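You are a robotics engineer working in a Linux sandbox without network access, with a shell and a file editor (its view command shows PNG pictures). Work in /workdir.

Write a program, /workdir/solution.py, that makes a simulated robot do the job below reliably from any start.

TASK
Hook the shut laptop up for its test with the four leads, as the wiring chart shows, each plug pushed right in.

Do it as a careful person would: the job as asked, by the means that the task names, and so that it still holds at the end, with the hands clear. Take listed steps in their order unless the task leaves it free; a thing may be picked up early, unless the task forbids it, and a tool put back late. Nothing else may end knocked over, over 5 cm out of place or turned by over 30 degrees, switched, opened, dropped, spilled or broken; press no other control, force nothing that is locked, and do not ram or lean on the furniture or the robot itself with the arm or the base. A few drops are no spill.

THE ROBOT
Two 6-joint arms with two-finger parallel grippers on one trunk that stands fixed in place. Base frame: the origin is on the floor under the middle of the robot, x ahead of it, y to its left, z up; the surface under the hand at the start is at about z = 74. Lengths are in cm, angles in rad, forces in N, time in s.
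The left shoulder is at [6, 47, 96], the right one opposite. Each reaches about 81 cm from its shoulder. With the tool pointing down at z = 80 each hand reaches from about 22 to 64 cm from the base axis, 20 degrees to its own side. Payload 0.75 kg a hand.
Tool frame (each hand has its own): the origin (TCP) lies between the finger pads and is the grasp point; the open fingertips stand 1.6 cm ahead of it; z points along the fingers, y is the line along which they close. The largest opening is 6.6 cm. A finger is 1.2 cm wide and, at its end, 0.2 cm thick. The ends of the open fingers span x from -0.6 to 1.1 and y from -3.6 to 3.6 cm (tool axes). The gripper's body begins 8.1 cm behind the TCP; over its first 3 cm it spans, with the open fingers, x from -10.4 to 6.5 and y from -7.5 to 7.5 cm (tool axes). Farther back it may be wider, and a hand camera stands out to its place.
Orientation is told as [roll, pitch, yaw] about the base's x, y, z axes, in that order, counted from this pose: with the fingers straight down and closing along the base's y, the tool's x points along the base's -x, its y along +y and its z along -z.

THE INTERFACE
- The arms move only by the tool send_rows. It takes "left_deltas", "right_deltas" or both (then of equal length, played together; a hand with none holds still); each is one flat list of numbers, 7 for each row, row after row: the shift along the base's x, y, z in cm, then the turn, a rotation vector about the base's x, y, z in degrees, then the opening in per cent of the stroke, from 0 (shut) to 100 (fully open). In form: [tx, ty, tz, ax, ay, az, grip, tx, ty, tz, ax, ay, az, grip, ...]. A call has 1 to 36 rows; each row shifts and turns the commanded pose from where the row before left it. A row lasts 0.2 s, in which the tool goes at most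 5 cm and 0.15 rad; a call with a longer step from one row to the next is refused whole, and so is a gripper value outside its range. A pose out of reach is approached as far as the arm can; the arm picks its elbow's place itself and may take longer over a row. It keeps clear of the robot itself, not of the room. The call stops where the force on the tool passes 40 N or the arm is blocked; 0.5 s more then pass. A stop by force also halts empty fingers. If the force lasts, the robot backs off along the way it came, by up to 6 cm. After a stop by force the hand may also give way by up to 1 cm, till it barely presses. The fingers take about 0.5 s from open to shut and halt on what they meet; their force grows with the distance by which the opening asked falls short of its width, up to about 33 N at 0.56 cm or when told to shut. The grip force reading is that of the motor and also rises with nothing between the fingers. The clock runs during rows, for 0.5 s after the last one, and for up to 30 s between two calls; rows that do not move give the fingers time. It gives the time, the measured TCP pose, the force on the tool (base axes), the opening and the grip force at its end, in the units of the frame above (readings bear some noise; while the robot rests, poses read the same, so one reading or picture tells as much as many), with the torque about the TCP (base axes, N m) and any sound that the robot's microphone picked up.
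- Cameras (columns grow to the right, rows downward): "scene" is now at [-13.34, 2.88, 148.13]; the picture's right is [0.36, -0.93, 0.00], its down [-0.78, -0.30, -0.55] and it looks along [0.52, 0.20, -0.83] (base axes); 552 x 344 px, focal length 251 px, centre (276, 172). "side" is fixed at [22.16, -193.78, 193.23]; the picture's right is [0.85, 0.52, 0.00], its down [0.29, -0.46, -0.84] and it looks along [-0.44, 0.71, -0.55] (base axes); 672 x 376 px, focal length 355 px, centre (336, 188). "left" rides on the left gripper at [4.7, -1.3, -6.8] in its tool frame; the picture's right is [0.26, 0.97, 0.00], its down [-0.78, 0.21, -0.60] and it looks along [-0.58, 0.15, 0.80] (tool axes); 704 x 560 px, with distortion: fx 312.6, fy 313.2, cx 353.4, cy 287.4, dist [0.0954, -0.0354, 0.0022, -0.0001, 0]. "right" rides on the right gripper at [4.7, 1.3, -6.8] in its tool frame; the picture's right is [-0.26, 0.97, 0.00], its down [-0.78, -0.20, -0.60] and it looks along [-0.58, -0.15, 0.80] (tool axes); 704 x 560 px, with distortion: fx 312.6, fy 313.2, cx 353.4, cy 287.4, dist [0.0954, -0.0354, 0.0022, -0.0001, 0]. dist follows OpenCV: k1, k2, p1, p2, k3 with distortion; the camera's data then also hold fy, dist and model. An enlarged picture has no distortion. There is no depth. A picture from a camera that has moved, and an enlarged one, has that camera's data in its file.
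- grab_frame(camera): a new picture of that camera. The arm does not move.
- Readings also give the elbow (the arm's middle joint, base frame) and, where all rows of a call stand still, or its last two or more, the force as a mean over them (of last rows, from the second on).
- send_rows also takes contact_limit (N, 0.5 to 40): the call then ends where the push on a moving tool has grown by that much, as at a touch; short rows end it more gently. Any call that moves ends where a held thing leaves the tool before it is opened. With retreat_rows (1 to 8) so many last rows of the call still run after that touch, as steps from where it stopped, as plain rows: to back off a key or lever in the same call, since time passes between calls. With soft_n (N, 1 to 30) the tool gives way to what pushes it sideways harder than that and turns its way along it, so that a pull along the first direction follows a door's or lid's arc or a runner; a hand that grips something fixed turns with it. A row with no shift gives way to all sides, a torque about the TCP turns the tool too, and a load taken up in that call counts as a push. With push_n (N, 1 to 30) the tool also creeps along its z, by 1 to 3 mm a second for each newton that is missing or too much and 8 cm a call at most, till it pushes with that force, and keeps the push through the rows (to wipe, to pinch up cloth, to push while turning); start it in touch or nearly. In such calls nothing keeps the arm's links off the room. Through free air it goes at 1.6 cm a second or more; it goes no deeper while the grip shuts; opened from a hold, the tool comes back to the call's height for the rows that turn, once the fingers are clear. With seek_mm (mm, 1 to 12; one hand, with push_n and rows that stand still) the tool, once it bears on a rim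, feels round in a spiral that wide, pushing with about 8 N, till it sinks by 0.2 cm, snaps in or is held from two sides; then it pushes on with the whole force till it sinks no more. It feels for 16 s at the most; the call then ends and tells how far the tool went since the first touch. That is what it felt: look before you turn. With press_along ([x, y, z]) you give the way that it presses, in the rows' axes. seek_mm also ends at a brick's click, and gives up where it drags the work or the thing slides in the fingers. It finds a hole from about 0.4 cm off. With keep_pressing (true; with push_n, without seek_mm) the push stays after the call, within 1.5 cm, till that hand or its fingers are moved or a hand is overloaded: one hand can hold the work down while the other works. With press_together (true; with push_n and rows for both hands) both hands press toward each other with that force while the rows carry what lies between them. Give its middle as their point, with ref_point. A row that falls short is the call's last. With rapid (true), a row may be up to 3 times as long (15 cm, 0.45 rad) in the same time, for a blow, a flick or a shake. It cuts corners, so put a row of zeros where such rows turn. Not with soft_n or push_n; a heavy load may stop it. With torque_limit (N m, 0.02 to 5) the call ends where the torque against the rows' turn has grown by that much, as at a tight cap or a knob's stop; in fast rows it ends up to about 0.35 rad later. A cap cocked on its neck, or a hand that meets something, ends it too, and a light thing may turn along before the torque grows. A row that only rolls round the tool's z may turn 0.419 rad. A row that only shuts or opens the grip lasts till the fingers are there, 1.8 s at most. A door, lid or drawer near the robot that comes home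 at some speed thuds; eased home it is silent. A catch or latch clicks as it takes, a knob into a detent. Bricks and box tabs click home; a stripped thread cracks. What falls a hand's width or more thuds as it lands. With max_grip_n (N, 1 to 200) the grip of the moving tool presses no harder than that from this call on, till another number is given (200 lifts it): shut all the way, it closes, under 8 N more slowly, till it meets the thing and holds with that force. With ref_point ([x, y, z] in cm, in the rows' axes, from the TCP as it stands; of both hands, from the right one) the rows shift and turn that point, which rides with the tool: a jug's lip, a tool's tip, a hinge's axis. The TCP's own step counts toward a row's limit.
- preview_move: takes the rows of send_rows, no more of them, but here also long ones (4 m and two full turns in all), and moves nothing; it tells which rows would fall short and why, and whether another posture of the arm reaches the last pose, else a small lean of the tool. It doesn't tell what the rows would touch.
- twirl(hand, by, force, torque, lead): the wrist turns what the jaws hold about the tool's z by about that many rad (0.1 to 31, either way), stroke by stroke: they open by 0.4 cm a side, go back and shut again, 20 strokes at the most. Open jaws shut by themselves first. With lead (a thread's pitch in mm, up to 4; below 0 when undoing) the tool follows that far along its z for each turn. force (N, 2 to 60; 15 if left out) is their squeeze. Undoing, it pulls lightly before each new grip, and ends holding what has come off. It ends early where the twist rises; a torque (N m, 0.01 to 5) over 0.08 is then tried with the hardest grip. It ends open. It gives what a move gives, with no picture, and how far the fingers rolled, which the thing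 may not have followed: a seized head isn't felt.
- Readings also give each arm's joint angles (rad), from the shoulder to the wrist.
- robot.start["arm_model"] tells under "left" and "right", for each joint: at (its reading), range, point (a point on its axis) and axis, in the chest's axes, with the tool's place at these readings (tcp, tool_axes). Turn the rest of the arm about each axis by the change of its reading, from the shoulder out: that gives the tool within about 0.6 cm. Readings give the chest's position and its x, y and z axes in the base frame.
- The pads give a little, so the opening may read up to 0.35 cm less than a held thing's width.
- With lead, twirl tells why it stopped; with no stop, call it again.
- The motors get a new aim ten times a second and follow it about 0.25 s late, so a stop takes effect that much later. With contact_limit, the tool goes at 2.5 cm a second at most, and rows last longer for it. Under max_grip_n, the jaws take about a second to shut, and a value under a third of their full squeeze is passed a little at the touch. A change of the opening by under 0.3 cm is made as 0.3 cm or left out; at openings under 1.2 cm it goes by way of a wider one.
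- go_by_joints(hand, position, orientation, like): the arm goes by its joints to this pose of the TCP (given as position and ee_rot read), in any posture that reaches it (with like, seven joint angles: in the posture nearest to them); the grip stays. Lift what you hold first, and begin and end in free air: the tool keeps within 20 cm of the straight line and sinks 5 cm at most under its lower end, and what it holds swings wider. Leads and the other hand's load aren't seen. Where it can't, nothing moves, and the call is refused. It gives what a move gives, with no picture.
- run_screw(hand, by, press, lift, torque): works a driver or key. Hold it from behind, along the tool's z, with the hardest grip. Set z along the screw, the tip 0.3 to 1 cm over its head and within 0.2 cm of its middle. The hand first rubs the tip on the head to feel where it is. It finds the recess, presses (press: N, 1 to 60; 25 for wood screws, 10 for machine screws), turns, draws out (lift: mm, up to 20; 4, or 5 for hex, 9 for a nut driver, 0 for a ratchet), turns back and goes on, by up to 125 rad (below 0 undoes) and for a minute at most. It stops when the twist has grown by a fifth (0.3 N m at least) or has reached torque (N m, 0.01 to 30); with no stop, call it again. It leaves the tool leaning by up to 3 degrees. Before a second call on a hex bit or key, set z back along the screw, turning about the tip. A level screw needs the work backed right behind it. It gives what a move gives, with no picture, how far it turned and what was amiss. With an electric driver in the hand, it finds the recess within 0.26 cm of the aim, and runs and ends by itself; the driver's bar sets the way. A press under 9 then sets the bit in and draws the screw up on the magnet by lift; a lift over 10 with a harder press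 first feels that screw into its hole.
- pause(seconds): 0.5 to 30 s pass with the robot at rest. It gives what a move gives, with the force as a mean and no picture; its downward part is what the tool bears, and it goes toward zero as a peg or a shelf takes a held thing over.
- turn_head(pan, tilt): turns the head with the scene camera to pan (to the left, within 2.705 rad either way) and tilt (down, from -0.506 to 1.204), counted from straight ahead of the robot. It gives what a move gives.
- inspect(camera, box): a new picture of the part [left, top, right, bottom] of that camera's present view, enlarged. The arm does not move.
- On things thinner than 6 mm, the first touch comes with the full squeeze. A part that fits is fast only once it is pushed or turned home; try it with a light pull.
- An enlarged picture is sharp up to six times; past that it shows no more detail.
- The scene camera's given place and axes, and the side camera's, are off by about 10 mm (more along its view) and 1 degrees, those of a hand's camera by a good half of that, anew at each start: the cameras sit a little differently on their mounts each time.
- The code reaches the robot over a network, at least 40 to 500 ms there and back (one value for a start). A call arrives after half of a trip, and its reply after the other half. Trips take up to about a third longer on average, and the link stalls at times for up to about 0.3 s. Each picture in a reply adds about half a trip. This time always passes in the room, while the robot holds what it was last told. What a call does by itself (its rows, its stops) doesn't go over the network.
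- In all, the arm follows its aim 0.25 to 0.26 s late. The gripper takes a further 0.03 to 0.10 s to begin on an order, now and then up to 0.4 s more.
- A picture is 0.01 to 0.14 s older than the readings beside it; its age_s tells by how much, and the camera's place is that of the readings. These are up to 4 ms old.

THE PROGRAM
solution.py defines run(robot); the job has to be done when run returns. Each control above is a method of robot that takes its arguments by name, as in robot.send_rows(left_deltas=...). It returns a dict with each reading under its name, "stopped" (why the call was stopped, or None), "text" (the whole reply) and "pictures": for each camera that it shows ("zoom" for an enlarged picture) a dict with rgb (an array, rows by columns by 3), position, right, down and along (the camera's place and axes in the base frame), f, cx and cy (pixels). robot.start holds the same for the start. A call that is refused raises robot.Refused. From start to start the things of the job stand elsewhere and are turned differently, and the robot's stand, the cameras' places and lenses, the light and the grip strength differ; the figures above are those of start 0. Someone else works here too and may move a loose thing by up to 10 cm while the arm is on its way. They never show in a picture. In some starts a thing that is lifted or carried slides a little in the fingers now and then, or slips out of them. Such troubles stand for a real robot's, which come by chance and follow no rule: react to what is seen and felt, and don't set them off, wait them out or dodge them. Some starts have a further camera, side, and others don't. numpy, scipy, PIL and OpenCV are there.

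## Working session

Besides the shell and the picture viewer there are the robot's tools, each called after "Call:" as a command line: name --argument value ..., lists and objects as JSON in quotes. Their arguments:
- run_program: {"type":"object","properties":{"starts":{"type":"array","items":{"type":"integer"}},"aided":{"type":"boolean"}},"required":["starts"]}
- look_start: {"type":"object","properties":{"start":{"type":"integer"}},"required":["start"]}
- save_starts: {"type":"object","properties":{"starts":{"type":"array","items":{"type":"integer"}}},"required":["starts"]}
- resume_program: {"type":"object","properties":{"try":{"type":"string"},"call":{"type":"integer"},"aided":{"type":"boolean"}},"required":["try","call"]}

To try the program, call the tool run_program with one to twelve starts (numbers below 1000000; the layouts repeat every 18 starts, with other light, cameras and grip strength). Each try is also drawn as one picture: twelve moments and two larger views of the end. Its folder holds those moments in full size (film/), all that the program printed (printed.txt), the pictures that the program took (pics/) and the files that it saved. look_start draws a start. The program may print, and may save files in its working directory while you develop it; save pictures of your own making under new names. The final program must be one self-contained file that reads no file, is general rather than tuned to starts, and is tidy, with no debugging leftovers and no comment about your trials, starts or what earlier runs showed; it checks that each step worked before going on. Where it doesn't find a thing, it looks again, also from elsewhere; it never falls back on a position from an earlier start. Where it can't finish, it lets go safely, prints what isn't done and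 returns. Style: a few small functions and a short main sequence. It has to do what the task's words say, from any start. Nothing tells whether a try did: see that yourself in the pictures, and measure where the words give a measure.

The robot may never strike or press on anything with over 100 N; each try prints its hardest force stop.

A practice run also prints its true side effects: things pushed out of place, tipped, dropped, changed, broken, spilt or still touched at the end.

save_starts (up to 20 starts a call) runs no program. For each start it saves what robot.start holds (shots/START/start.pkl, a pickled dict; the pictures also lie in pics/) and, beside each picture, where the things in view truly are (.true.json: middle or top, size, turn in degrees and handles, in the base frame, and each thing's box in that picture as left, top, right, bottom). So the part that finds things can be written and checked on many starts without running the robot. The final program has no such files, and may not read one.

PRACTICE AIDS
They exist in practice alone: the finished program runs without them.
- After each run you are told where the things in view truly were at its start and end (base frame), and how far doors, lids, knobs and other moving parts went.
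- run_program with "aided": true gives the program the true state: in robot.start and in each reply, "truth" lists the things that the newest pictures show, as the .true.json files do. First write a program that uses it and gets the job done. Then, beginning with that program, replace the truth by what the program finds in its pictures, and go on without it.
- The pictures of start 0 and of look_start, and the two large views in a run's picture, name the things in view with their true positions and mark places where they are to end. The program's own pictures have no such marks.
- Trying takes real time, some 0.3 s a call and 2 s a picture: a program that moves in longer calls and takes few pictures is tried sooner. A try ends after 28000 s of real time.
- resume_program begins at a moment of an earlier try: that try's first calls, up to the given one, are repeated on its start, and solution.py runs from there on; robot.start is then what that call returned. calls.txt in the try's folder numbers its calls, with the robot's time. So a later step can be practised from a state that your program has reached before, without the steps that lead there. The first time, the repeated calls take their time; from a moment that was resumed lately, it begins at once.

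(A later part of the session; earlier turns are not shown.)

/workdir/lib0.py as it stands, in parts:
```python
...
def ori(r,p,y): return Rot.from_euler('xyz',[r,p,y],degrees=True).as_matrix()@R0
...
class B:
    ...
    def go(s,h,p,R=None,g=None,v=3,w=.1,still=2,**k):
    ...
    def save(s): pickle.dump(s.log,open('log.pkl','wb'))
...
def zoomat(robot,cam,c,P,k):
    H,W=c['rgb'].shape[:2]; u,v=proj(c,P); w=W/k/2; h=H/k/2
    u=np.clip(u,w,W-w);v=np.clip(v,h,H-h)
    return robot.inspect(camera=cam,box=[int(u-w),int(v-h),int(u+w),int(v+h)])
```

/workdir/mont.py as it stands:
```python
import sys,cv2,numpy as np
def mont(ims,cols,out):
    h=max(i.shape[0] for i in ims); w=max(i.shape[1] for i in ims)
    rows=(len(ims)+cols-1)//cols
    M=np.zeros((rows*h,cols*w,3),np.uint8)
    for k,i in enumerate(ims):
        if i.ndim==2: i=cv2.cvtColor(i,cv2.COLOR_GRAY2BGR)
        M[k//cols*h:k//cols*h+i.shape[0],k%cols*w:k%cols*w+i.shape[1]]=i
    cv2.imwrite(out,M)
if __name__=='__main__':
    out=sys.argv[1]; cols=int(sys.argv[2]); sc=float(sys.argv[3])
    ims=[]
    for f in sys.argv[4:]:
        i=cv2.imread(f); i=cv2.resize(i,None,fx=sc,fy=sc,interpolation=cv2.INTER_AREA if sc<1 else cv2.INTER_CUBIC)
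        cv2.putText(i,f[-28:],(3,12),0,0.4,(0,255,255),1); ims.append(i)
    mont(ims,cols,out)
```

Call:
run_program --starts '[0,1,2,3,4,5,6,8,9,10,11,12]' --aided true

```text
start 0: the program ran to its end; ended at 7 s after 8 calls; force stops 0; side effects: none; picture: runs/004_start0/film.png
truly, at the start (base frame, cm): black power lead middle [29.6, 41.2, 75.1]; black power plug middle [32.1, 26.4, 75.4], turned -180.0 degrees; black power plug middle [27.1, 26.4, 75.4], turned 180.0 degrees; yellow network lead middle [39.0, 42.9, 75.1]; yellow network plug middle [41.5, 29.8, 75.4], turned 180.0 degrees; yellow network plug middle [36.5, 29.8, 75.4], turned -180.0 degrees; blue data lead middle [39.0, -22.9, 75.0]; blue data plug middle [41.5, -10.0, 75.3], turned 0.0 degrees; blue data plug middle [36.5, -10.0, 75.3], turned 0.0 degrees; red video lead middle [29.6, -21.2, 75.0]; red video plug middle [32.1, -6.5, 75.3], turned 0.0 degrees; red video plug middle [27.1, -6.5, 75.3], turned 0.0 degrees; shut laptop middle [46.8, 10.0, 78.7], turned -90.0 degrees; beige work board middle [40.8, 10.0, 76.0], turned -90.0 degrees; network switch middle [51.6, 32.6, 77.7], turned -90.0 degrees; drive dock middle [51.6, -12.6, 80.7], turned -90.0 degrees
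truly, at the end (base frame, cm): black power lead middle [29.6, 41.2, 75.1]; black power plug middle [32.1, 26.4, 75.4], turned -180.0 degrees; black power plug middle [27.1, 26.4, 75.4], turned 180.0 degrees; yellow network lead middle [39.0, 42.9, 75.1]; yellow network plug middle [41.5, 29.8, 75.4], turned 180.0 degrees; yellow network plug middle [36.5, 29.8, 75.4], turned -180.0 degrees; blue data lead middle [39.0, -22.9, 75.0]; blue data plug middle [41.5, -10.0, 75.3], turned 0.0 degrees; blue data plug middle [36.5, -10.0, 75.3], turned 0.0 degrees; red video lead middle [29.6, -21.2, 75.0]; red video plug middle [32.1, -6.5, 75.3], turned 0.0 degrees; red video plug middle [27.1, -6.5, 75.3], turned 0.0 degrees; power unit middle [51.6, 46.5, 78.1], turned -90.0 degrees
GO left [ 24  58 104] err [ 0.16 -0.03  0.46] [-0.69 -0.29 -0.  ] F [1.5, 2.0, 1.0] w 6.6 None 2.0 []
GO right [ 24 -58 104] err [-0.34  0.19  0.69] [1.72 0.   0.  ] F [-1.3, 0.8, -1.4] w 6.6 None 5.0 []

start 1: the program ran to its end; ended at 7 s after 8 calls; force stops 0; side effects: none; picture: runs/004_start1/film.png
truly, at the start (base frame, cm): black power lead middle [28.3, 27.3, 75.1]; black power plug middle [30.9, 12.6, 75.4], turned -180.0 degrees; black power plug middle [25.9, 12.6, 75.4], turned -180.0 degrees; yellow network lead middle [37.7, 29.1, 75.1]; yellow network plug middle [40.3, 16.0, 75.4], turned -180.0 degrees; yellow network plug middle [35.3, 15.9, 75.4], turned -180.0 degrees; blue data lead middle [38.2, -36.7, 75.0]; blue data plug middle [40.6, -23.7, 75.3], turned 0.0 degrees; blue data plug middle [35.6, -23.8, 75.3], turned 0.0 degrees; red video lead middle [28.8, -35.0, 75.0]; red video plug middle [31.2, -20.3, 75.3], turned 0.0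 degrees; red video plug middle [26.2, -20.3, 75.3], turned 0.0 degrees; shut laptop middle [45.8, -3.7, 78.7], turned -90.0 degrees; network switch middle [50.4, 18.9, 77.7], turned -90.0 degrees; beige work board middle [39.8, -3.8, 76.0], turned -90.0 degrees; drive dock middle [50.7, -26.3, 80.7], turned -90.0 degrees
truly, at the end (base frame, cm): black power lead middle [28.3, 27.3, 75.1]; black power plug middle [30.9, 12.6, 75.4], turned -180.0 degrees; black power plug middle [25.9, 12.6, 75.4], turned -180.0 degrees; yellow network lead middle [37.7, 29.1, 75.1]; yellow network plug middle [40.3, 16.0, 75.4], turned -180.0 degrees; yellow network plug middle [35.3, 15.9, 75.4], turned -180.0 degrees; blue data lead middle [38.2, -36.7, 75.0]; blue data plug middle [40.6, -23.7, 75.3], turned 0.0 degrees; blue data plug middle [35.6, -23.8, 75.3], turned 0.0 degrees; red video lead middle [28.8, -35.0, 75.0]; red video plug middle [31.2, -20.3, 75.3], turned 0.0 degrees; red video plug middle [26.2, -20.3, 75.3], turned 0.0 degrees; test monitor middle [50.8, -40.2, 82.1], turned -90.0 degrees; power unit middle [50.3, 32.8, 78.1], turned -90.0 degrees
GO left [ 24  58 104] err [-0.38 -0.4   0.43] [-1.6   0.17  0.29] F [-1.2, -1.4, -1.7] w 6.59 None 2.6 []
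GO right [ 24 -58 104] err [-0.23  0.28  0.35] [ 1.03 -0.   -0.23] F [-0.6, 1.0, 0.1] w 6.59 None 4.8 []

start 2: the program ran to its end; ended at 8 s after 8 calls; force stops 0; side effects: none; picture: runs/004_start2/film.png
truly, at the start (base frame, cm): black power lead middle [28.2, 37.5, 75.1]; black power plug middle [30.7, 22.8, 75.4], turned -180.0 degrees; black power plug middle [25.7, 22.8, 75.4], turned -180.0 degrees; yellow network lead middle [37.6, 39.2, 75.1]; yellow network plug middle [40.1, 26.1, 75.4], turned -180.0 degrees; yellow network plug middle [35.1, 26.1, 75.4], turned -180.0 degrees; blue data lead middle [37.7, -26.5, 75.0]; blue data plug middle [40.2, -13.6, 75.3], turned 0.0 degrees; blue data plug middle [35.2, -13.6, 75.3], turned 0.0 degrees; red video lead middle [28.3, -24.8, 75.0]; red video plug middle [30.8, -10.1, 75.3], turned 0.0 degrees; red video plug middle [25.8, -10.1, 75.3], turned 0.0 degrees; shut laptop middle [45.4, 6.4, 78.7], turned -90.0 degrees; drive dock middle [50.3, -16.2, 80.7], turned -90.0 degrees; beige work board middle [39.4, 6.4, 76.0], turned -90.0 degrees; network switch middle [50.2, 29.0, 77.7], turned -90.0 degrees
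truly, at the end (base frame, cm): black power lead middle [28.2, 37.5, 75.1]; black power plug middle [30.7, 22.8, 75.4], turned -180.0 degrees; black power plug middle [25.7, 22.8, 75.4], turned -180.0 degrees; yellow network lead middle [37.6, 39.2, 75.1]; yellow network plug middle [40.1, 26.1, 75.4], turned -180.0 degrees; yellow network plug middle [35.1, 26.1, 75.4], turned -180.0 degrees; blue data lead middle [37.7, -26.5, 75.0]; blue data plug middle [40.2, -13.6, 75.3], turned 0.0 degrees; blue data plug middle [35.2, -13.6, 75.3], turned 0.0 degrees; red video lead middle [28.3, -24.8, 75.0]; red video plug middle [30.8, -10.1, 75.3], turned 0.0 degrees; red video plug middle [25.8, -10.1, 75.3], turned 0.0 degrees; power unit middle [50.1, 42.9, 78.1], turned -90.0 degrees
GO left [ 24  58 104] err [ 0.14 -0.06  0.5 ] [-0.8  -0.29  0.28] F [0.1, 1.4, 1.2] w 6.6 None 2.0 []
GO right [ 24 -58 104] err [-0.35  0.21  0.51] [ 1.49  0.11 -0.12] F [-1.8, 0.1, -1.7] w 6.6 None 4.9 []

start 3: the program ran to its end; ended at 7 s after 8 calls; force stops 0; side effects: none; picture: runs/004_start3/film.png
truly, at the start (base frame, cm): black power lead middle [38.6, 44.0, 75.1]; black power plug middle [41.0, 29.3, 75.4], turned 180.0 degrees; black power plug middle [36.0, 29.3, 75.4], turned 180.0 degrees; yellow network lead middle [48.0, 45.7, 75.1]; yellow network plug middle [50.4, 32.5, 75.4], turned 180.0 degrees; yellow network plug middle [45.4, 32.6, 75.4], turned 180.0 degrees; blue data lead middle [47.5, -20.1, 75.0]; blue data plug middle [50.1, -7.2, 75.3], turned 0.0 degrees; blue data plug middle [45.1, -7.1, 75.3], turned 0.0 degrees; red video lead middle [38.1, -18.3, 75.0]; red video plug middle [40.7, -3.6, 75.3], turned 0.0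 degrees; red video plug middle [35.7, -3.6, 75.3], turned 0.0 degrees; shut laptop middle [55.5, 12.7, 78.7], turned -90.0 degrees; beige work board middle [49.5, 12.8, 76.0], turned -90.0 degrees; drive dock middle [60.2, -9.9, 80.7], turned -90.0 degrees; test monitor middle [60.1, -23.8, 82.1], turned -90.0 degrees
truly, at the end (base frame, cm): black power lead middle [38.6, 44.0, 75.1]; black power plug middle [41.0, 29.3, 75.4], turned 180.0 degrees; black power plug middle [36.0, 29.3, 75.4], turned 180.0 degrees; yellow network lead middle [48.0, 45.7, 75.1]; yellow network plug middle [50.4, 32.5, 75.4], turned 180.0 degrees; yellow network plug middle [45.4, 32.6, 75.4], turned 180.0 degrees; blue data lead middle [47.5, -20.1, 75.0]; blue data plug middle [50.1, -7.2, 75.3], turned 0.0 degrees; blue data plug middle [45.1, -7.1, 75.3], turned 0.0 degrees; red video lead middle [38.1, -18.3, 75.0]; red video plug middle [40.7, -3.6, 75.3], turned 0.0 degrees; red video plug middle [35.7, -3.6, 75.3], turned 0.0 degrees
GO left [ 24  58 104] err [-0.09 -0.36  0.43] [-0.92  0.11  0.23] F [-0.8, -0.7, -0.5] w 6.6 None 2.2 []
GO right [ 24 -58 104] err [-0.27  0.27  0.69] [ 1.49 -0.   -0.29] F [-0.8, 1.7, -2.2] w 6.6 None 5.2 []

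start 4: the program ran to its end; ended at 7 s after 8 calls; force stops 0; side effects: none; picture: runs/004_start4/film.png
truly, at the start (base frame, cm): black power lead middle [29.0, 32.0, 75.1]; black power plug middle [31.4, 17.2, 75.4], turned 180.0 degrees; black power plug middle [26.4, 17.3, 75.4], turned 180.0 degrees; yellow network lead middle [38.4, 33.6, 75.1]; yellow network plug middle [40.8, 20.5, 75.4], turned 180.0 degrees; yellow network plug middle [35.8, 20.5, 75.4], turned 180.0 degrees; blue data lead middle [38.0, -32.1, 75.0]; blue data plug middle [40.6, -19.2, 75.3], turned 0.0 degrees; blue data plug middle [35.6, -19.2, 75.3], turned 0.0 degrees; red video lead middle [28.7, -30.3, 75.0]; red video plug middle [31.2, -15.7, 75.3], turned 0.0 degrees; red video plug middle [26.2, -15.6, 75.3], turned 0.0 degrees; network switch middle [50.9, 23.3, 77.7], turned -90.0 degrees; shut laptop middle [46.0, 0.7, 78.7], turned -90.0 degrees; beige work board middle [40.0, 0.8, 76.0], turned -90.0 degrees; wiring chart middle [64.4, 9.0, 88.7], turned -90.0 degrees
truly, at the end (base frame, cm): black power lead middle [29.0, 32.0, 75.1]; black power plug middle [31.4, 17.2, 75.4], turned 180.0 degrees; black power plug middle [26.4, 17.3, 75.4], turned 180.0 degrees; yellow network lead middle [38.4, 33.6, 75.1]; yellow network plug middle [40.8, 20.5, 75.4], turned 180.0 degrees; yellow network plug middle [35.8, 20.5, 75.4], turned 180.0 degrees; blue data lead middle [38.0, -32.1, 75.0]; blue data plug middle [40.6, -19.2, 75.3], turned 0.0 degrees; blue data plug middle [35.6, -19.2, 75.3], turned 0.0 degrees; red video lead middle [28.7, -30.3, 75.0]; red video plug middle [31.2, -15.7, 75.3], turned 0.0 degrees; red video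 plug middle [26.2, -15.6, 75.3], turned 0.0 degrees; power unit middle [51.0, 37.2, 78.1], turned -90.0 degrees; test monitor middle [50.6, -35.8, 82.1], turned -90.0 degrees
GO left [ 24  58 104] err [-0.12 -0.54  0.45] [-1.32  0.28  0.29] F [-1.3, -1.0, -2.3] w 6.6 None 2.4 []
GO right [ 24 -58 104] err [-0.5   0.23  0.35] [ 1.6   0.4  -0.12] F [-2.1, 1.2, -1.9] w 6.6 None 5.1 []

start 5: the program ran to its end; ended at 9 s after 8 calls; force stops 0; side effects: none; picture: runs/004_start5/film.png
truly, at the start (base frame, cm): black power lead middle [34.0, 26.4, 75.1]; black power plug middle [36.6, 11.6, 75.4], turned -180.0 degrees; black power plug middle [31.6, 11.6, 75.4], turned -180.0 degrees; yellow network lead middle [43.4, 28.1, 75.1]; yellow network plug middle [46.0, 15.0, 75.4], turned -180.0 degrees; yellow network plug middle [40.9, 15.0, 75.4], turned -180.0 degrees; blue data lead middle [43.8, -37.6, 75.0]; blue data plug middle [46.2, -24.7, 75.3], turned 0.0 degrees; blue data plug middle [41.2, -24.7, 75.3], turned 0.0 degrees; red video lead middle [34.4, -36.0, 75.0]; red video plug middle [36.8, -21.2, 75.3], turned 0.0 degrees; red video plug middle [31.8, -21.3, 75.3], turned 0.0 degrees; shut laptop middle [51.4, -4.7, 78.7], turned -90.0 degrees; drive dock middle [56.3, -27.3, 80.7], turned -90.0 degrees; beige work board middle [45.4, -4.7, 76.0], turned -90.0 degrees; network switch middle [56.0, 17.9, 77.7], turned -90.0 degrees
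truly, at the end (base frame, cm): black power lead middle [34.0, 26.4, 75.1]; black power plug middle [36.6, 11.6, 75.4], turned -180.0 degrees; black power plug middle [31.6, 11.6, 75.4], turned -180.0 degrees; yellow network lead middle [43.4, 28.1, 75.1]; yellow network plug middle [46.0, 15.0, 75.4], turned -180.0 degrees; yellow network plug middle [40.9, 15.0, 75.4], turned -180.0 degrees; blue data lead middle [43.8, -37.6, 75.0]; blue data plug middle [46.2, -24.7, 75.3], turned 0.0 degrees; blue data plug middle [41.2, -24.7, 75.3], turned 0.0 degrees; red video lead middle [34.4, -36.0, 75.0]; red video plug middle [36.8, -21.2, 75.3], turned 0.0 degrees; red video plug middle [31.8, -21.3, 75.3], turned 0.0 degrees
GO left [ 24  58 104] err [-0.45 -0.41  0.48] [-1.49 -0.    0.17] F [-1.6, -1.1, -1.4] w 6.59 None 2.7 []
GO right [ 24 -58 104] err [-0.29  0.27  0.35] [ 1.09 -0.   -0.17] F [-1.4, 0.3, -2.1] w 6.59 None 5.3 []

start 6: the program ran to its end; ended at 11 s after 8 calls; force stops 0; side effects: none; picture: runs/004_start6/film.png
truly, at the start (base frame, cm): black power lead middle [29.3, 34.2, 75.1]; black power plug middle [31.8, 19.5, 75.4], turned -180.0 degrees; black power plug middle [26.8, 19.5, 75.4], turned -180.0 degrees; yellow network lead middle [38.7, 36.0, 75.1]; yellow network plug middle [41.2, 22.9, 75.4], turned -180.0 degrees; yellow network plug middle [36.2, 22.8, 75.4], turned -180.0 degrees; blue data lead middle [38.8, -29.8, 75.0]; blue data plug middle [41.3, -16.8, 75.3], turned 0.0 degrees; blue data plug middle [36.3, -16.9, 75.3], turned 0.0 degrees; red video lead middle [29.4, -28.1, 75.0]; red video plug middle [31.9, -13.4, 75.3], turned 0.0 degrees; red video plug middle [26.9, -13.4, 75.3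], turned 0.0 degrees; network switch middle [51.3, 25.7, 77.7], turned -90.0 degrees; shut laptop middle [46.5, 3.1, 78.7], turned -90.0 degrees; beige work board middle [40.5, 3.1, 76.0], turned -90.0 degrees; power unit middle [51.3, 39.6, 78.1], turned -90.0 degrees
truly, at the end (base frame, cm): black power lead middle [29.3, 34.2, 75.1]; black power plug middle [31.8, 19.5, 75.4], turned -180.0 degrees; yellow network lead middle [38.7, 36.0, 75.1]; yellow network plug middle [41.2, 22.9, 75.4], turned -180.0 degrees; yellow network plug middle [36.2, 22.8, 75.4], turned -180.0 degrees; blue data lead middle [38.8, -29.8, 75.0]; blue data plug middle [41.3, -16.8, 75.3], turned 0.0 degrees; blue data plug middle [36.3, -16.9, 75.3], turned 0.0 degrees; red video lead middle [29.4, -28.1, 75.0]; red video plug middle [31.9, -13.4, 75.3], turned 0.0 degrees; red video plug middle [26.9, -13.4, 75.3], turned 0.0 degrees; power unit middle [51.3, 39.6, 78.1], turned -90.0 degrees; test monitor middle [51.4, -33.4, 82.1], turned -90.0 degrees
GO left [ 24  58 104] err [-0.05 -0.29  0.22] [-0.86 -0.12  0.29] F [-1.2, -0.4, -2.1] w 6.6 None 2.6 []
GO right [ 24 -58 104] err [-0.23  0.16  0.39] [ 1.72  0.57 -0.01] F [-1.5, 1.8, -1.9] w 6.6 None 5.5 []

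start 8: the program ran to its end; ended at 9 s after 8 calls; force stops 0; side effects: none; picture: runs/004_start8/film.png
truly, at the start (base frame, cm): black power lead middle [42.9, 20.0, 75.1]; black power plug middle [45.6, 5.3, 75.4], turned -179.0 degrees; black power plug middle [40.6, 5.2, 75.4], turned -179.0 degrees; yellow network lead middle [52.3, 21.9, 75.1]; yellow network plug middle [54.9, 8.8, 75.4], turned -179.0 degrees; yellow network plug middle [49.9, 8.7, 75.4], turned -179.0 degrees; blue data lead middle [53.2, -43.9, 75.0]; blue data plug middle [55.5, -30.9, 75.3], turned 1.0 degrees; blue data plug middle [50.5, -31.0, 75.3], turned 1.0 degrees; red video lead middle [43.7, -42.3, 75.0]; red video plug middle [46.0, -27.6, 75.3], turned 1.0 degrees; red video plug middle [41.0, -27.6, 75.3], turned 1.0 degrees; shut laptop middle [60.5, -10.9, 78.7], turned -89.0 degrees; beige work board middle [54.5, -11.0, 76.0], turned -89.0 degrees; network switch middle [65.0, 11.7, 77.7], turned -89.0 degrees; drive dock middle [65.6, -33.5, 80.7], turned -89.0 degrees
truly, at the end (base frame, cm): black power lead middle [42.9, 20.0, 75.1]; black power plug middle [45.6, 5.3, 75.4], turned -179.0 degrees; black power plug middle [40.6, 5.2, 75.4], turned -179.0 degrees; yellow network lead middle [52.3, 21.9, 75.1]; yellow network plug middle [54.9, 8.8, 75.4], turned -179.0 degrees; yellow network plug middle [49.9, 8.7, 75.4], turned -179.0 degrees; blue data lead middle [53.2, -43.9, 75.0]; blue data plug middle [55.5, -30.9, 75.3], turned 1.0 degrees; blue data plug middle [50.5, -31.0, 75.3], turned 1.0 degrees; red video lead middle [43.7, -42.3, 75.0]; red video plug middle [46.0, -27.6, 75.3], turned 1.0 degrees; red video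 plug middle [41.0, -27.6, 75.3], turned 1.0 degrees
GO left [ 24  58 104] err [ 0.15 -0.73  0.47] [-1.78  0.12 -0.28] F [-4.8, -7.4, -1.5] w 6.6 None 2.9 []
GO right [ 24 -58 104] err [-0.12  0.51 -0.02] [ 1.09  0.28 -0.23] F [-1.3, 0.2, -2.0] w 6.6 None 5.2 []

start 9: the program ran to its end; ended at 10 s after 8 calls; force stops 0; side effects: none; picture: runs/004_start9/film.png
truly, at the start (base frame, cm): black power lead middle [34.2, 42.2, 75.1]; black power plug middle [36.7, 27.5, 75.4], turned -180.0 degrees; black power plug middle [31.7, 27.4, 75.4], turned -180.0 degrees; yellow network lead middle [43.6, 43.9, 75.1]; yellow network plug middle [46.1, 30.8, 75.4], turned -180.0 degrees; yellow network plug middle [41.1, 30.8, 75.4], turned -180.0 degrees; blue data lead middle [43.7, -21.9, 75.0]; blue data plug middle [46.1, -8.9, 75.3], turned 0.0 degrees; blue data plug middle [41.1, -8.9, 75.3], turned 0.0 degrees; red video lead middle [34.3, -20.1, 75.0]; red video plug middle [36.7, -5.4, 75.3], turned 0.0 degrees; red video plug middle [31.7, -5.4, 75.3], turned 0.0 degrees; drive dock middle [56.3, -11.5, 80.7], turned -90.0 degrees; shut laptop middle [51.4, 11.0, 78.7], turned -90.0 degrees; beige work board middle [45.4, 11.0, 76.0], turned -90.0 degrees; test monitor middle [56.3, -25.4, 82.1], turned -90.0 degrees
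truly, at the end (base frame, cm): black power lead middle [34.2, 42.2, 75.1]; black power plug middle [36.7, 27.5, 75.4], turned -180.0 degrees; black power plug middle [31.7, 27.4, 75.4], turned -180.0 degrees; yellow network lead middle [43.6, 43.9, 75.1]; yellow network plug middle [46.1, 30.8, 75.4], turned -180.0 degrees; yellow network plug middle [41.1, 30.8, 75.4], turned -180.0 degrees; blue data lead middle [43.7, -21.9, 75.0]; blue data plug middle [46.1, -8.9, 75.3], turned 0.0 degrees; blue data plug middle [41.1, -8.9, 75.3], turned 0.0 degrees; red video lead middle [34.3, -20.1, 75.0]; red video plug middle [36.7, -5.4, 75.3], turned 0.0 degrees; red video plug middle [31.7, -5.4, 75.3], turned 0.0 degrees; power unit middle [56.1, 47.6, 78.1], turned -90.0 degrees
GO left [ 24  58 104] err [-0.29 -0.01  0.37] [-0.4  -0.57  0.28] F [-0.1, 0.4, 0.8] w 6.59 None 2.1 []
GO right [ 24 -58 104] err [-0.17  0.16  0.41] [ 1.32  0.11 -0.29] F [-2.2, 1.4, -1.6] w 6.59 None 5.2 []

start 10: the program ran to its end; ended at 10 s after 8 calls; force stops 0; side effects: none; picture: runs/004_start10/film.png
truly, at the start (base frame, cm): black power lead middle [44.0, 26.0, 75.1]; black power plug middle [46.6, 11.3, 75.4], turned -180.0 degrees; black power plug middle [41.6, 11.2, 75.4], turned -180.0 degrees; yellow network lead middle [53.4, 27.8, 75.1]; yellow network plug middle [56.0, 14.6, 75.4], turned -180.0 degrees; yellow network plug middle [51.0, 14.6, 75.4], turned -180.0 degrees; blue data lead middle [53.8, -38.0, 75.0]; blue data plug middle [56.2, -25.1, 75.3], turned 0.0 degrees; blue data plug middle [51.2, -25.1, 75.3], turned 0.0 degrees; red video lead middle [44.4, -36.3, 75.0]; red video plug middle [46.8, -21.6, 75.3], turned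 0.0 degrees; red video plug middle [41.8, -21.7, 75.3], turned 0.0 degrees; drive dock middle [66.3, -27.6, 80.7], turned -90.0 degrees; shut laptop middle [61.4, -5.1, 78.7], turned -90.0 degrees; beige work board middle [55.4, -5.1, 76.0], turned -90.0 degrees; test monitor middle [66.4, -41.5, 82.1], turned -90.0 degrees
truly, at the end (base frame, cm): black power lead middle [44.0, 26.0, 75.1]; black power plug middle [46.6, 11.3, 75.4], turned -180.0 degrees; black power plug middle [41.6, 11.2, 75.4], turned -180.0 degrees; yellow network lead middle [53.4, 27.8, 75.1]; yellow network plug middle [56.0, 14.6, 75.4], turned -180.0 degrees; yellow network plug middle [51.0, 14.6, 75.4], turned -180.0 degrees; blue data lead middle [53.8, -38.0, 75.0]; blue data plug middle [56.2, -25.1, 75.3], turned 0.0 degrees; blue data plug middle [51.2, -25.1, 75.3], turned 0.0 degrees; red video lead middle [44.4, -36.3, 75.0]; red video plug middle [46.8, -21.6, 75.3], turned 0.0 degrees; red video plug middle [41.8, -21.7, 75.3], turned 0.0 degrees
GO left [ 24  58 104] err [-0.3  -0.22  0.08] [-1.38  0.57  0.12] F [-2.7, -1.8, -2.0] w 6.6 None 2.7 []
GO right [ 24 -58 104] err [-0.1   0.31  0.12] [ 1.2   0.4  -0.23] F [0.2, 0.1, -1.7] w 6.6 None 5.4 []

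start 11: the program ran to its end; ended at 7 s after 8 calls; force stops 0; side effects: none; picture: runs/004_start11/film.png
truly, at the start (base frame, cm): black power lead middle [34.6, 26.2, 75.1]; black power plug middle [37.1, 11.4, 75.4], turned -180.0 degrees; black power plug middle [32.1, 11.4, 75.4], turned 180.0 degrees; yellow network lead middle [44.0, 27.9, 75.1]; yellow network plug middle [46.5, 14.8, 75.4], turned 180.0 degrees; yellow network plug middle [41.5, 14.8, 75.4], turned -180.0 degrees; blue data lead middle [44.0, -37.9, 75.0]; blue data plug middle [46.5, -25.0, 75.3], turned 0.0 degrees; blue data plug middle [41.5, -25.0, 75.3], turned 0.0 degrees; red video lead middle [34.6, -36.2, 75.0]; red video plug middle [37.1, -21.5, 75.3], turned 0.0 degrees; red video plug middle [32.1, -21.5, 75.3], turned 0.0 degrees; shut laptop middle [51.8, -5.0, 78.7], turned -90.0 degrees; beige work board middle [45.8, -5.0, 76.0], turned -90.0 degrees; network switch middle [56.6, 17.6, 77.7], turned -90.0 degrees; drive dock middle [56.6, -27.6, 80.7], turned -90.0 degrees
truly, at the end (base frame, cm): black power lead middle [34.6, 26.2, 75.1]; black power plug middle [37.1, 11.4, 75.4], turned -180.0 degrees; black power plug middle [32.1, 11.4, 75.4], turned 180.0 degrees; yellow network lead middle [44.0, 27.9, 75.1]; yellow network plug middle [46.5, 14.8, 75.4], turned 180.0 degrees; yellow network plug middle [41.5, 14.8, 75.4], turned -180.0 degrees; blue data lead middle [44.0, -37.9, 75.0]; blue data plug middle [46.5, -25.0, 75.3], turned 0.0 degrees; blue data plug middle [41.5, -25.0, 75.3], turned 0.0 degrees; red video lead middle [34.6, -36.2, 75.0]; red video plug middle [37.1, -21.5, 75.3], turned 0.0 degrees; red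 video plug middle [32.1, -21.5, 75.3], turned 0.0 degrees
GO left [ 24  58 104] err [-0.89 -0.32  0.31] [-1.6   0.51  0.06] F [-0.6, -0.6, -1.7] w 6.59 None 2.8 []
GO right [ 24 -58 104] err [0.17 0.27 0.38] [ 0.97 -0.23 -0.28] F [-1.0, 0.7, -0.3] w 6.59 None 5.2 []

start 12: the program ran to its end; ended at 7 s after 8 calls; force stops 0; side effects: none; picture: runs/004_start12/film.png
truly, at the start (base frame, cm): black power lead middle [39.2, 18.8, 75.1]; black power plug middle [41.5, 4.1, 75.4], turned 179.0 degrees; black power plug middle [36.5, 4.1, 75.4], turned 179.0 degrees; yellow network lead middle [48.6, 20.4, 75.1]; yellow network plug middle [50.9, 7.3, 75.4], turned 179.0 degrees; yellow network plug middle [45.9, 7.3, 75.4], turned 179.0 degrees; blue data lead middle [47.9, -45.3, 75.0]; blue data plug middle [50.6, -32.4, 75.3], turned -1.0 degrees; blue data plug middle [45.6, -32.4, 75.3], turned -1.0 degrees; red video lead middle [38.6, -43.5, 75.0]; red video plug middle [41.2, -28.8, 75.3], turned -1.0 degrees; red video plug middle [36.2, -28.8, 75.3], turned -1.0 degrees; drive dock middle [60.6, -35.2, 80.7], turned -91.0 degrees; test monitor middle [60.5, -49.1, 82.1], turned -91.0 degrees; shut laptop middle [56.1, -12.5, 78.7], turned -91.0 degrees; beige work board middle [50.1, -12.5, 76.0], turned -91.0 degrees
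truly, at the end (base frame, cm): black power lead middle [39.2, 18.8, 75.1]; black power plug middle [41.5, 4.1, 75.4], turned 179.0 degrees; black power plug middle [36.5, 4.1, 75.4], turned 179.0 degrees; yellow network lead middle [48.6, 20.4, 75.1]; yellow network plug middle [50.9, 7.3, 75.4], turned 179.0 degrees; yellow network plug middle [45.9, 7.3, 75.4], turned 179.0 degrees; blue data lead middle [47.9, -45.3, 75.0]; blue data plug middle [50.6, -32.4, 75.3], turned -1.0 degrees; blue data plug middle [45.6, -32.4, 75.3], turned -1.0 degrees; red video lead middle [38.6, -43.5, 75.0]; red video plug middle [41.2, -28.8, 75.3], turned -1.0 degrees; red video plug middle [36.2, -28.8, 75.3], turned -1.0 degrees
GO left [ 24  58 104] err [-0.39 -0.73  0.71] [-2.29  0.35 -0.28] F [-7.1, -12.5, -1.1] w 6.6 None 3.1 []
GO right [ 24 -58 104] err [0.2  0.04 0.43] [ 0.52 -0.29 -0.11] F [1.9, -0.8, 0.7] w 6.6 None 5.0 []
```

```bash
cd /workdir; python3 -c "
import cv2,sys,glob,numpy as np
from mont import mont
ims=[]
for s in [0,1,2,3,4,5,6,8,9,10,11,12]:
    fs=sorted(glob.glob(f'runs/004_start{s}/pics/*zoom.png'))
    ims.append(np.hstack([cv2.resize(cv2.imread(f),None,fx=.45,fy=.45,interpolation=cv2.INTER_AREA) for f in fs]))
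mont(ims,2,'v/b.png')"
```

```text
(no output)
```

View /workdir/v/b.png

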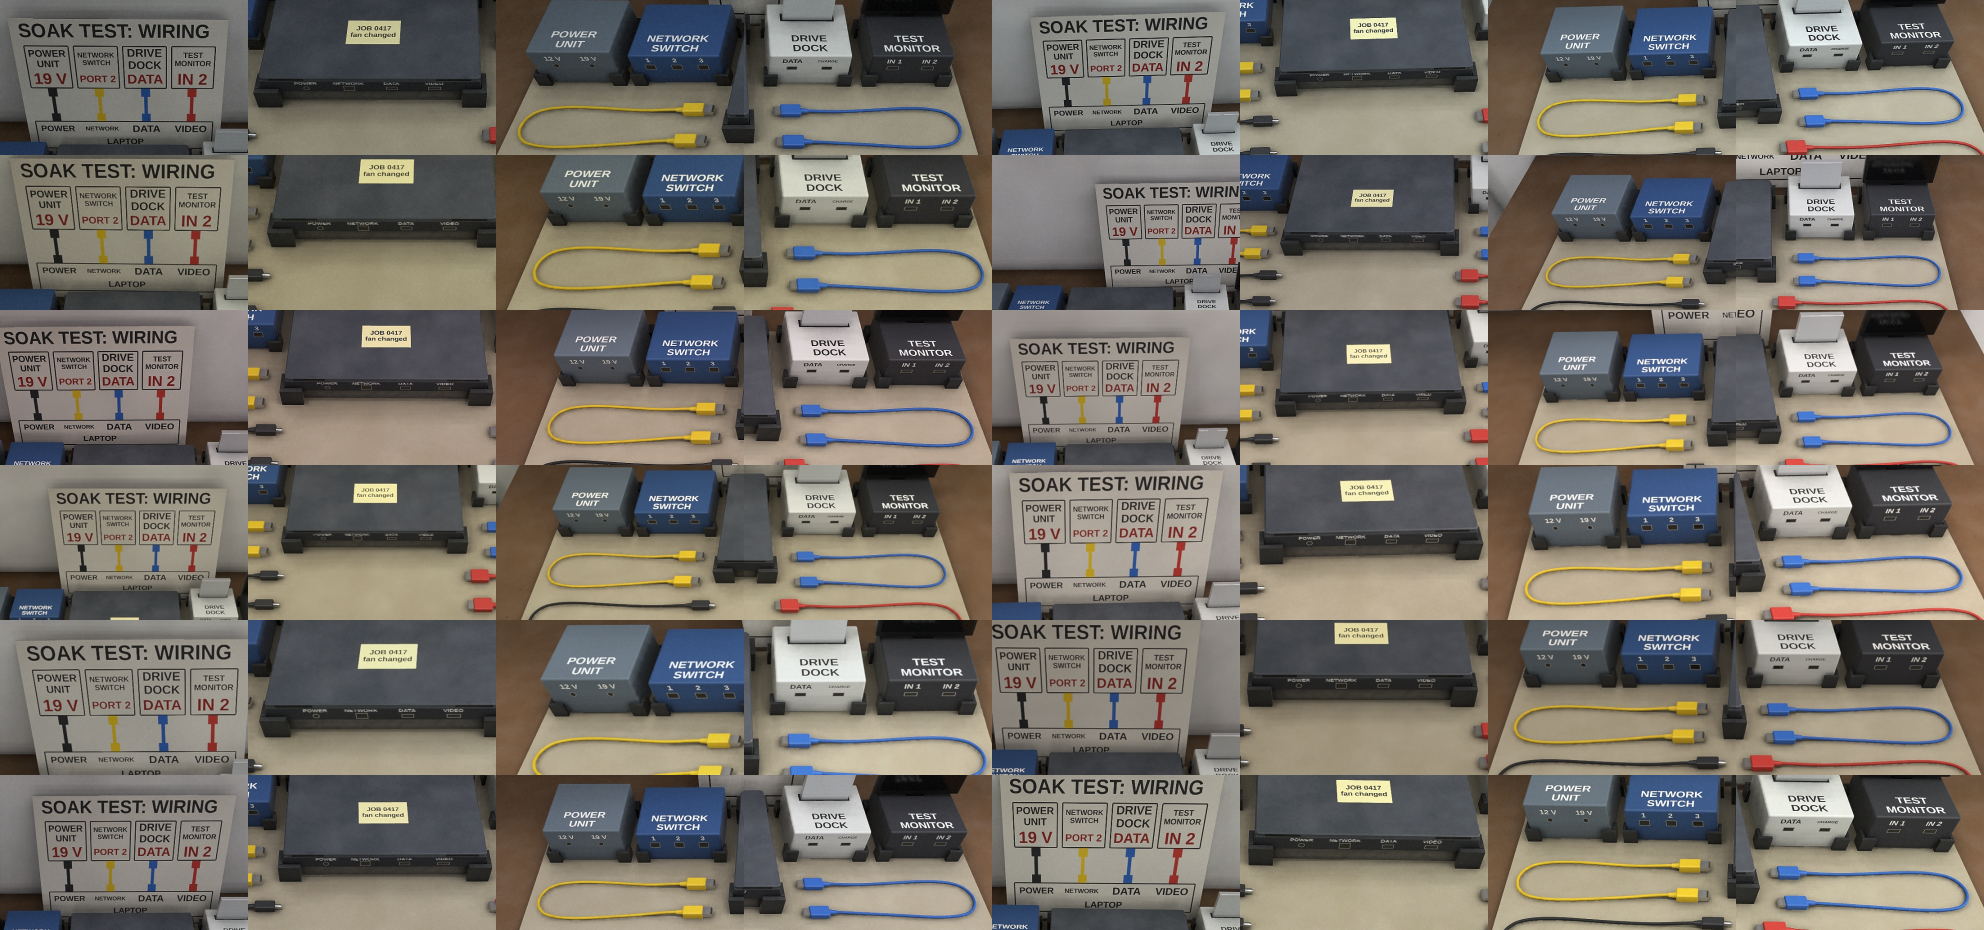

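```bash
cd /workdir; cat lib0.py > solution.py; cat >> solution.py <<'E'
def run(robot):
    b=B(robot); s=robot.start
    x,y=45.8,-5.0
    b.go('right',[24,-58,104],ori(0,0,0),v=4.9,still=0)
    def view(h,p,R,zs=()):
        b.go(h,[x+p[0],y+p[1],p[2]],R,still=2)
        c=robot.grab_frame(camera=h)['pictures'][h]
        for P,k in zs: zoomat(robot,h,c,[x+P[0],y+P[1],P[2]],k)
    for h,sg in(('left',1),('right',-1)):
        if h=='right': b.go('left',[24,58,104],ori(0,0,0),v=4.9,still=0)
        for yy in (36.5,22.6):
            view(h,[-4,sg*yy,92],ori(0,-10,0))
            view(h,[0,sg*yy,84],ori(0,-20,0),[((5.8,sg*yy,78.5),2)])
            view(h,[2,sg*yy,81],ori(0,-35,0),[((5.8,sg*yy,78.5),2)])
            view(h,[-1,sg*(yy+3),85],ori(0,-25,-sg*30))
            view(h,[-1,sg*(yy-3),87],ori(0,-25,sg*25))
        view(h,[-12,sg*10,92],ori(0,-10,0))
        for yy in (11,5.5,0):
            view(h,[-9,sg*yy,84],ori(0,-20,0),[((-3.5,sg*yy,78.5),2)])
            view(h,[-7,sg*yy,81],ori(0,-35,0),[((-3.5,sg*yy,78.5),2)])
        view(h,[-9,sg*12,84],ori(0,-25,-sg*35))
        view(h,[-9,sg*16,88],ori(0,-25,0))
        # plugs: side, top, back
        for P in ((-4.3,sg*19.9,75.4),(-13.7,sg*16.4,75.4)):
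            view(h,[P[0]-1,P[1],79.5],ori(0,-25,0),[(P,3)])
            view(h,[P[0]+2,P[1],86],ori(0,25,0),[(P,4)])
            view(h,[P[0],P[1]+sg*1,84],ori(0,-10,-sg*90),[(P,4)])
            view(h,[P[0],P[1],79],ori(0,-10,-sg*90),[(P,3)])
            view(h,[P[0],P[1],88],ori(0,-10,0))
    b.save()
E
```

```text
(no output)
```

Call:
run_program --starts '[11]' --aided false

```text
start 11: the program ran to its end; ended at 160 s after 154 calls; force stops 0; side effects: none; picture: runs/005_start11/film.png
truly, at the start (base frame, cm): black power lead middle [34.6, 26.2, 75.1]; black power plug middle [37.1, 11.4, 75.4], turned -180.0 degrees; black power plug middle [32.1, 11.4, 75.4], turned 180.0 degrees; yellow network lead middle [44.0, 27.9, 75.1]; yellow network plug middle [46.5, 14.8, 75.4], turned 180.0 degrees; yellow network plug middle [41.5, 14.8, 75.4], turned -180.0 degrees; blue data lead middle [44.0, -37.9, 75.0]; blue data plug middle [46.5, -25.0, 75.3], turned 0.0 degrees; blue data plug middle [41.5, -25.0, 75.3], turned 0.0 degrees; red video lead middle [34.6, -36.2, 75.0]; red video plug middle [37.1, -21.5, 75.3], turned 0.0 degrees; red video plug middle [32.1, -21.5, 75.3], turned 0.0 degrees; shut laptop middle [51.8, -5.0, 78.7], turned -90.0 degrees; beige work board middle [45.8, -5.0, 76.0], turned -90.0 degrees; network switch middle [56.6, 17.6, 77.7], turned -90.0 degrees; drive dock middle [56.6, -27.6, 80.7], turned -90.0 degrees
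truly, at the end (base frame, cm): black power lead middle [34.6, 26.2, 75.1]; black power plug middle [37.1, 11.4, 75.4], turned -180.0 degrees; black power plug middle [32.1, 11.4, 75.4], turned 180.0 degrees; yellow network lead middle [44.0, 27.9, 75.1]; yellow network plug middle [46.5, 14.8, 75.4], turned 180.0 degrees; yellow network plug middle [41.5, 14.8, 75.4], turned -180.0 degrees; blue data lead middle [44.0, -37.9, 75.0]; blue data plug middle [46.5, -25.0, 75.3], turned 0.0 degrees; blue data plug middle [41.5, -25.0, 75.3], turned 0.0 degrees; red video lead middle [34.6, -36.2, 75.0]; red video plug middle [37.1, -21.5, 75.3], turned 0.0 degrees; red video plug middle [32.1, -21.5, 75.3], turned 0.0 degrees; beige work board middle [45.8, -5.0, 76.0], turned -90.0 degrees; drive dock middle [56.6, -27.6, 80.7], turned -90.0 degrees; shut laptop middle [51.8, -5.0, 78.7], turned -90.0 degrees; test monitor middle [56.6, -41.5, 82.1], turned -90.0 degrees
F [1.0, 0.6, 1.3] w 6.59 None 99.3 []
GO right [ 47.8 -27.6  81. ] err [-0.41 -0.2   1.07] [0.58 3.43 0.26] F [1.0, -0.4, 1.7] w 6.59 None 101.3 []
GO right [ 44.8 -30.6  85. ] err [-1.18 -0.07  0.11] [-1.45  4.94  0.53] F [2.1, 1.3, -1.4] w 6.59 None 103.9 []
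GO right [ 44.8 -24.6  87. ] err [-1.13 -0.43  0.57] [1.11 3.67 0.48] F [-3.3, -3.1, 0.0] w 6.59 None 107.1 []
GO right [ 33.8 -15.   92. ] err [-0.89 -0.66 -0.13] [-0.9   4.33 -0.35] F [0.7, 1.0, -0.8] w 6.59 None 109.5 []
GO right [ 36.8 -16.   84. ] err [-0.71  0.    1.2 ] [0.53 3.33 0.52] F [-0.1, 0.1, 2.1] w 6.59 None 111.3 []
GO right [ 38.8 -16.   81. ] err [-0.3  -0.2   1.24] [0.43 3.31 0.17] F [0.4, 0.1, 2.0] w 6.59 None 113.3 []
GO right [ 36.8 -10.5  84. ] err [-0.84 -0.53  0.69] [-0.16  3.67 -0.05] F [-2.5, -3.1, -0.1] w 6.59 None 115.2 []
GO right [ 38.8 -10.5  81. ] err [-0.49 -0.28  1.04] [0.24 3.43 0.27] F [0.8, -0.2, 1.4] w 6.59 None 117.2 []
GO right [36.8 -5.  84. ] err [-1.   -0.58  0.34] [-0.5   3.73  0.07] F [-2.2, -4.0, 0.7] w 6.59 None 119.2 []
GO right [38.8 -5.  81. ] err [-0.62 -0.28  0.89] [0.19 3.49 0.13] F [1.5, 1.1, 1.3] w 6.59 None 121.2 []
GO right [ 36.8 -17.   84. ] err [-1.12 -0.05  0.16] [-1.88  3.95  0.61] F [2.0, 3.7, -1.4] w 6.59 None 124.0 []
GO right [ 36.8 -21.   88. ] err [-1.11 -0.65  0.09] [-0.75  4.49 -0.02] F [1.3, 0.5, -1.1] w 6.59 None 126.6 []
GO right [ 40.5 -24.9  79.5] err [-0.9   0.37  1.09] [0.52 3.29 0.51] F [-0.2, 1.0, 1.3] w 6.59 None 128.6 []
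GO right [ 43.5 -24.9  86. ] err [-1.21 -0.03  0.67] [ 0.15  4.22 -0.08] F [-4.3, -2.3, 0.3] w 6.59 None 131.8 []
GO right [ 41.5 -25.9  84. ] err [-1.   -0.03  0.26] [-3.98  2.39  0.12] F [3.2, 1.7, -0.8] w 6.59 None 136.6 []
GO right [ 41.5 -24.9  79. ] err [-0.79 -0.32  1.02] [-3.41  1.26 -0.32] F [0.5, 0.3, 0.1] w 6.59 None 138.3 []
GO right [ 41.5 -24.9  88. ] err [-1.27 -0.66 -0.16] [-0.57  5.01  0.04] F [-0.4, -0.4, -2.8] w 6.59 None 142.9 []
GO right [ 31.1 -21.4  79.5] err [-0.66 -0.33  1.25] [0.74 3.28 0.32] F [0.5, 1.1, 1.8] w 6.59 None 145.1 []
GO right [ 34.1 -21.4  86. ] err [-1.15 -0.36  0.74] [ 0.02  3.88 -0.57] F [-3.7, -0.8, 0.3] w 6.59 None 148.3 []
GO right [ 32.1 -22.4  84. ] err [-0.89 -0.27  0.52] [-4.09  1.88 -0.01] F [1.0, 1.1, -0.1] w 6.59 None 153.1 []
GO right [ 32.1 -21.4  79. ] err [-0.68 -0.24  1.11] [-3.52  1.32 -0.2 ] F [-0.1, 0.1, 1.6] w 6.59 None 154.9 []
GO right [ 32.1 -21.4  88. ] err [-1.13 -0.64  0.15] [-0.8   4.73 -0.11] F [-0.1, -1.2, -0.9] w 6.59 None 159.4 []
```

```bash
cd /workdir/runs/005_start11; grep ^GO printed.txt | cut -c1-250 | awk 'NR<=3 || (NR>=28 && NR<=40)'; python3 -c "
import pickle
L=pickle.load(open('log.pkl','rb'))
for i in range(28,34): print(L[i][3]['right_joint angles'], L[i][3]['text'][:200].split('\n')[0])
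"; cd pics; python3 -c "
import cv2,sys,glob
sys.path.insert(0,'/workdir')
from mont import mont
fs=[f for f in sorted(glob.glob('*zoom.png'))]
print(fs)
ims=[]
for f in fs:
    i=cv2.imread(f)[::-1,::-1].copy(); cv2.putText(i,f,(5,20),0,.7,(0,255,255),2); ims.append(cv2.resize(i,None,fx=.6,fy=.6,interpolation=cv2.INTER_AREA))
mont(ims[:18],5,'/workdir/v/a.png');mont(ims[18:],5,'/workdir/v/b.png')"
```

```text
GO right [ 24 -58 104] err [-0.48  0.    0.49] [ 1.03 -0.12 -0.17] F [-1.4, 0.6, 0.1] w 6.59 None 2.4 []
GO left [41.8 31.5 92. ] err [ 0.05 -0.07  0.56] [-0.68  0.2  -0.23] F [2.4, -0.9, 1.1] w 6.59 None 5.8 []
GO left [45.8 31.5 84. ] err [-0.37 -0.08  0.74] [-0.92  0.01 -0.96] F [1.2, -0.8, 0.7] w 6.59 None 7.7 []
GO left [32.1 12.4 84. ] err [-0.26  0.35 -0.39] [1.11 2.55 0.2 ] F [1.9, -3.3, -1.0] w 6.59 None 73.5 []
GO left [32.1 11.4 79. ] err [0.03 0.55 0.37] [0.08 1.64 0.1 ] F [0.9, 0.1, 0.7] w 6.59 None 75.2 []
GO left [32.1 11.4 88. ] err [-0.35  0.79 -0.95] [ 0.91  1.12 -0.25] F [-0.6, 0.2, -1.4] w 6.59 None 79.8 []
GO left [ 24  58 104] err [-0.79 -0.09  0.26] [-1.83  0.4   0.01] F [-2.4, -1.8, -2.8] w 6.59 None 82.8 []
GO right [ 41.8 -41.5  92. ] err [-0.83  0.12 -0.13] [ 0.68  0.49 -0.17] F [-2.8, -1.1, 0.0] w 6.59 None 85.8 []
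GO right [ 45.8 -41.5  84. ] err [-0.35  0.21  0.47] [ 0.81 -0.17  0.3 ] F [0.1, 0.2, 1.9] w 6.59 None 87.6 []
GO right [ 47.8 -41.5  81. ] err [-0.63 -0.06  1.18] [0.91 3.31 0.43] F [0.2, 0.8, 0.4] w 6.59 None 89.2 []
GO right [ 44.8 -44.5  85. ] err [-1.47  0.02  0.2 ] [-0.62  5.14  0.35] F [-0.3, 1.3, -2.6] w 6.59 None 91.9 []
GO right [ 44.8 -38.5  87. ] err [-0.99 -0.38  0.77] [1.61 3.44 0.02] F [-2.5, -1.8, 0.2] w 6.59 None 95.1 []
GO right [ 41.8 -27.6  92. ] err [-0.91 -0.39  0.71] [ 0.13  4.21 -0.39] F [-1.9, -2.0, -0.5] w 6.59 None 97.5 []
GO right [ 45.8 -27.6  84. ] err [-0.74  0.21  1.01] [0.59 3.44 0.48] F [1.0, 0.6, 1.3] w 6.59 None 99.3 []
GO right [ 47.8 -27.6  81. ] err [-0.41 -0.2   1.07] [0.58 3.43 0.26] F [1.0, -0.4, 1.7] w 6.59 None 101.3 []
GO right [ 44.8 -30.6  85. ] err [-1.18 -0.07  0.11] [-1.45  4.94  0.53] F [2.1, 1.3, -1.4] w 6.59 None 103.9 []
[-0.579, -0.496, 0.0, 2.093, 0.019, 1.552, -0.579] time_s: 75.2
[-0.579, -0.496, 0.0, 2.093, 0.019, 1.552, -0.579] time_s: 79.8
[-0.579, -0.496, 0.0, 2.093, 0.019, 1.552, -0.579] time_s: 82.8
[0.168, -0.003, 0.0, 2.077, -0.019, 0.904, 0.183] time_s: 85.8
[0.164, 0.195, 0.0, 2.155, -0.096, 0.443, 0.239] time_s: 87.6
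[0.164, 0.26, 0.0, 2.255, -0.73, 0.103, 0.869] time_s: 89.2
['007_zoom.png', '010_zoom.png', '021_zoom.png', '024_zoom.png', '035_zoom.png', '038_zoom.png', '042_zoom.png', '045_zoom.png', '048_zoom.png', '052_zoom.png', '060_zoom.png', '064_zoom.png', '067_zoom.png', '071_zoom.png', '077_zoom.png', '081_zoom.png', '084_zoom.png', '088_zoom.png', '098_zoom.png', '101_zoom.png', '112_zoom.png', '115_zoom.png', '126_zoom.png', '129_zoom.png', '133_zoom.png', '136_zoom.png', '139_zoom.png', '142_zoom.png', '151_zoom.png', '154_zoom.png', '158_zoom.png', '161_zoom.png', '167_zoom.png', '170_zoom.png', '174_zoom.png', '177_zoom.png']
```

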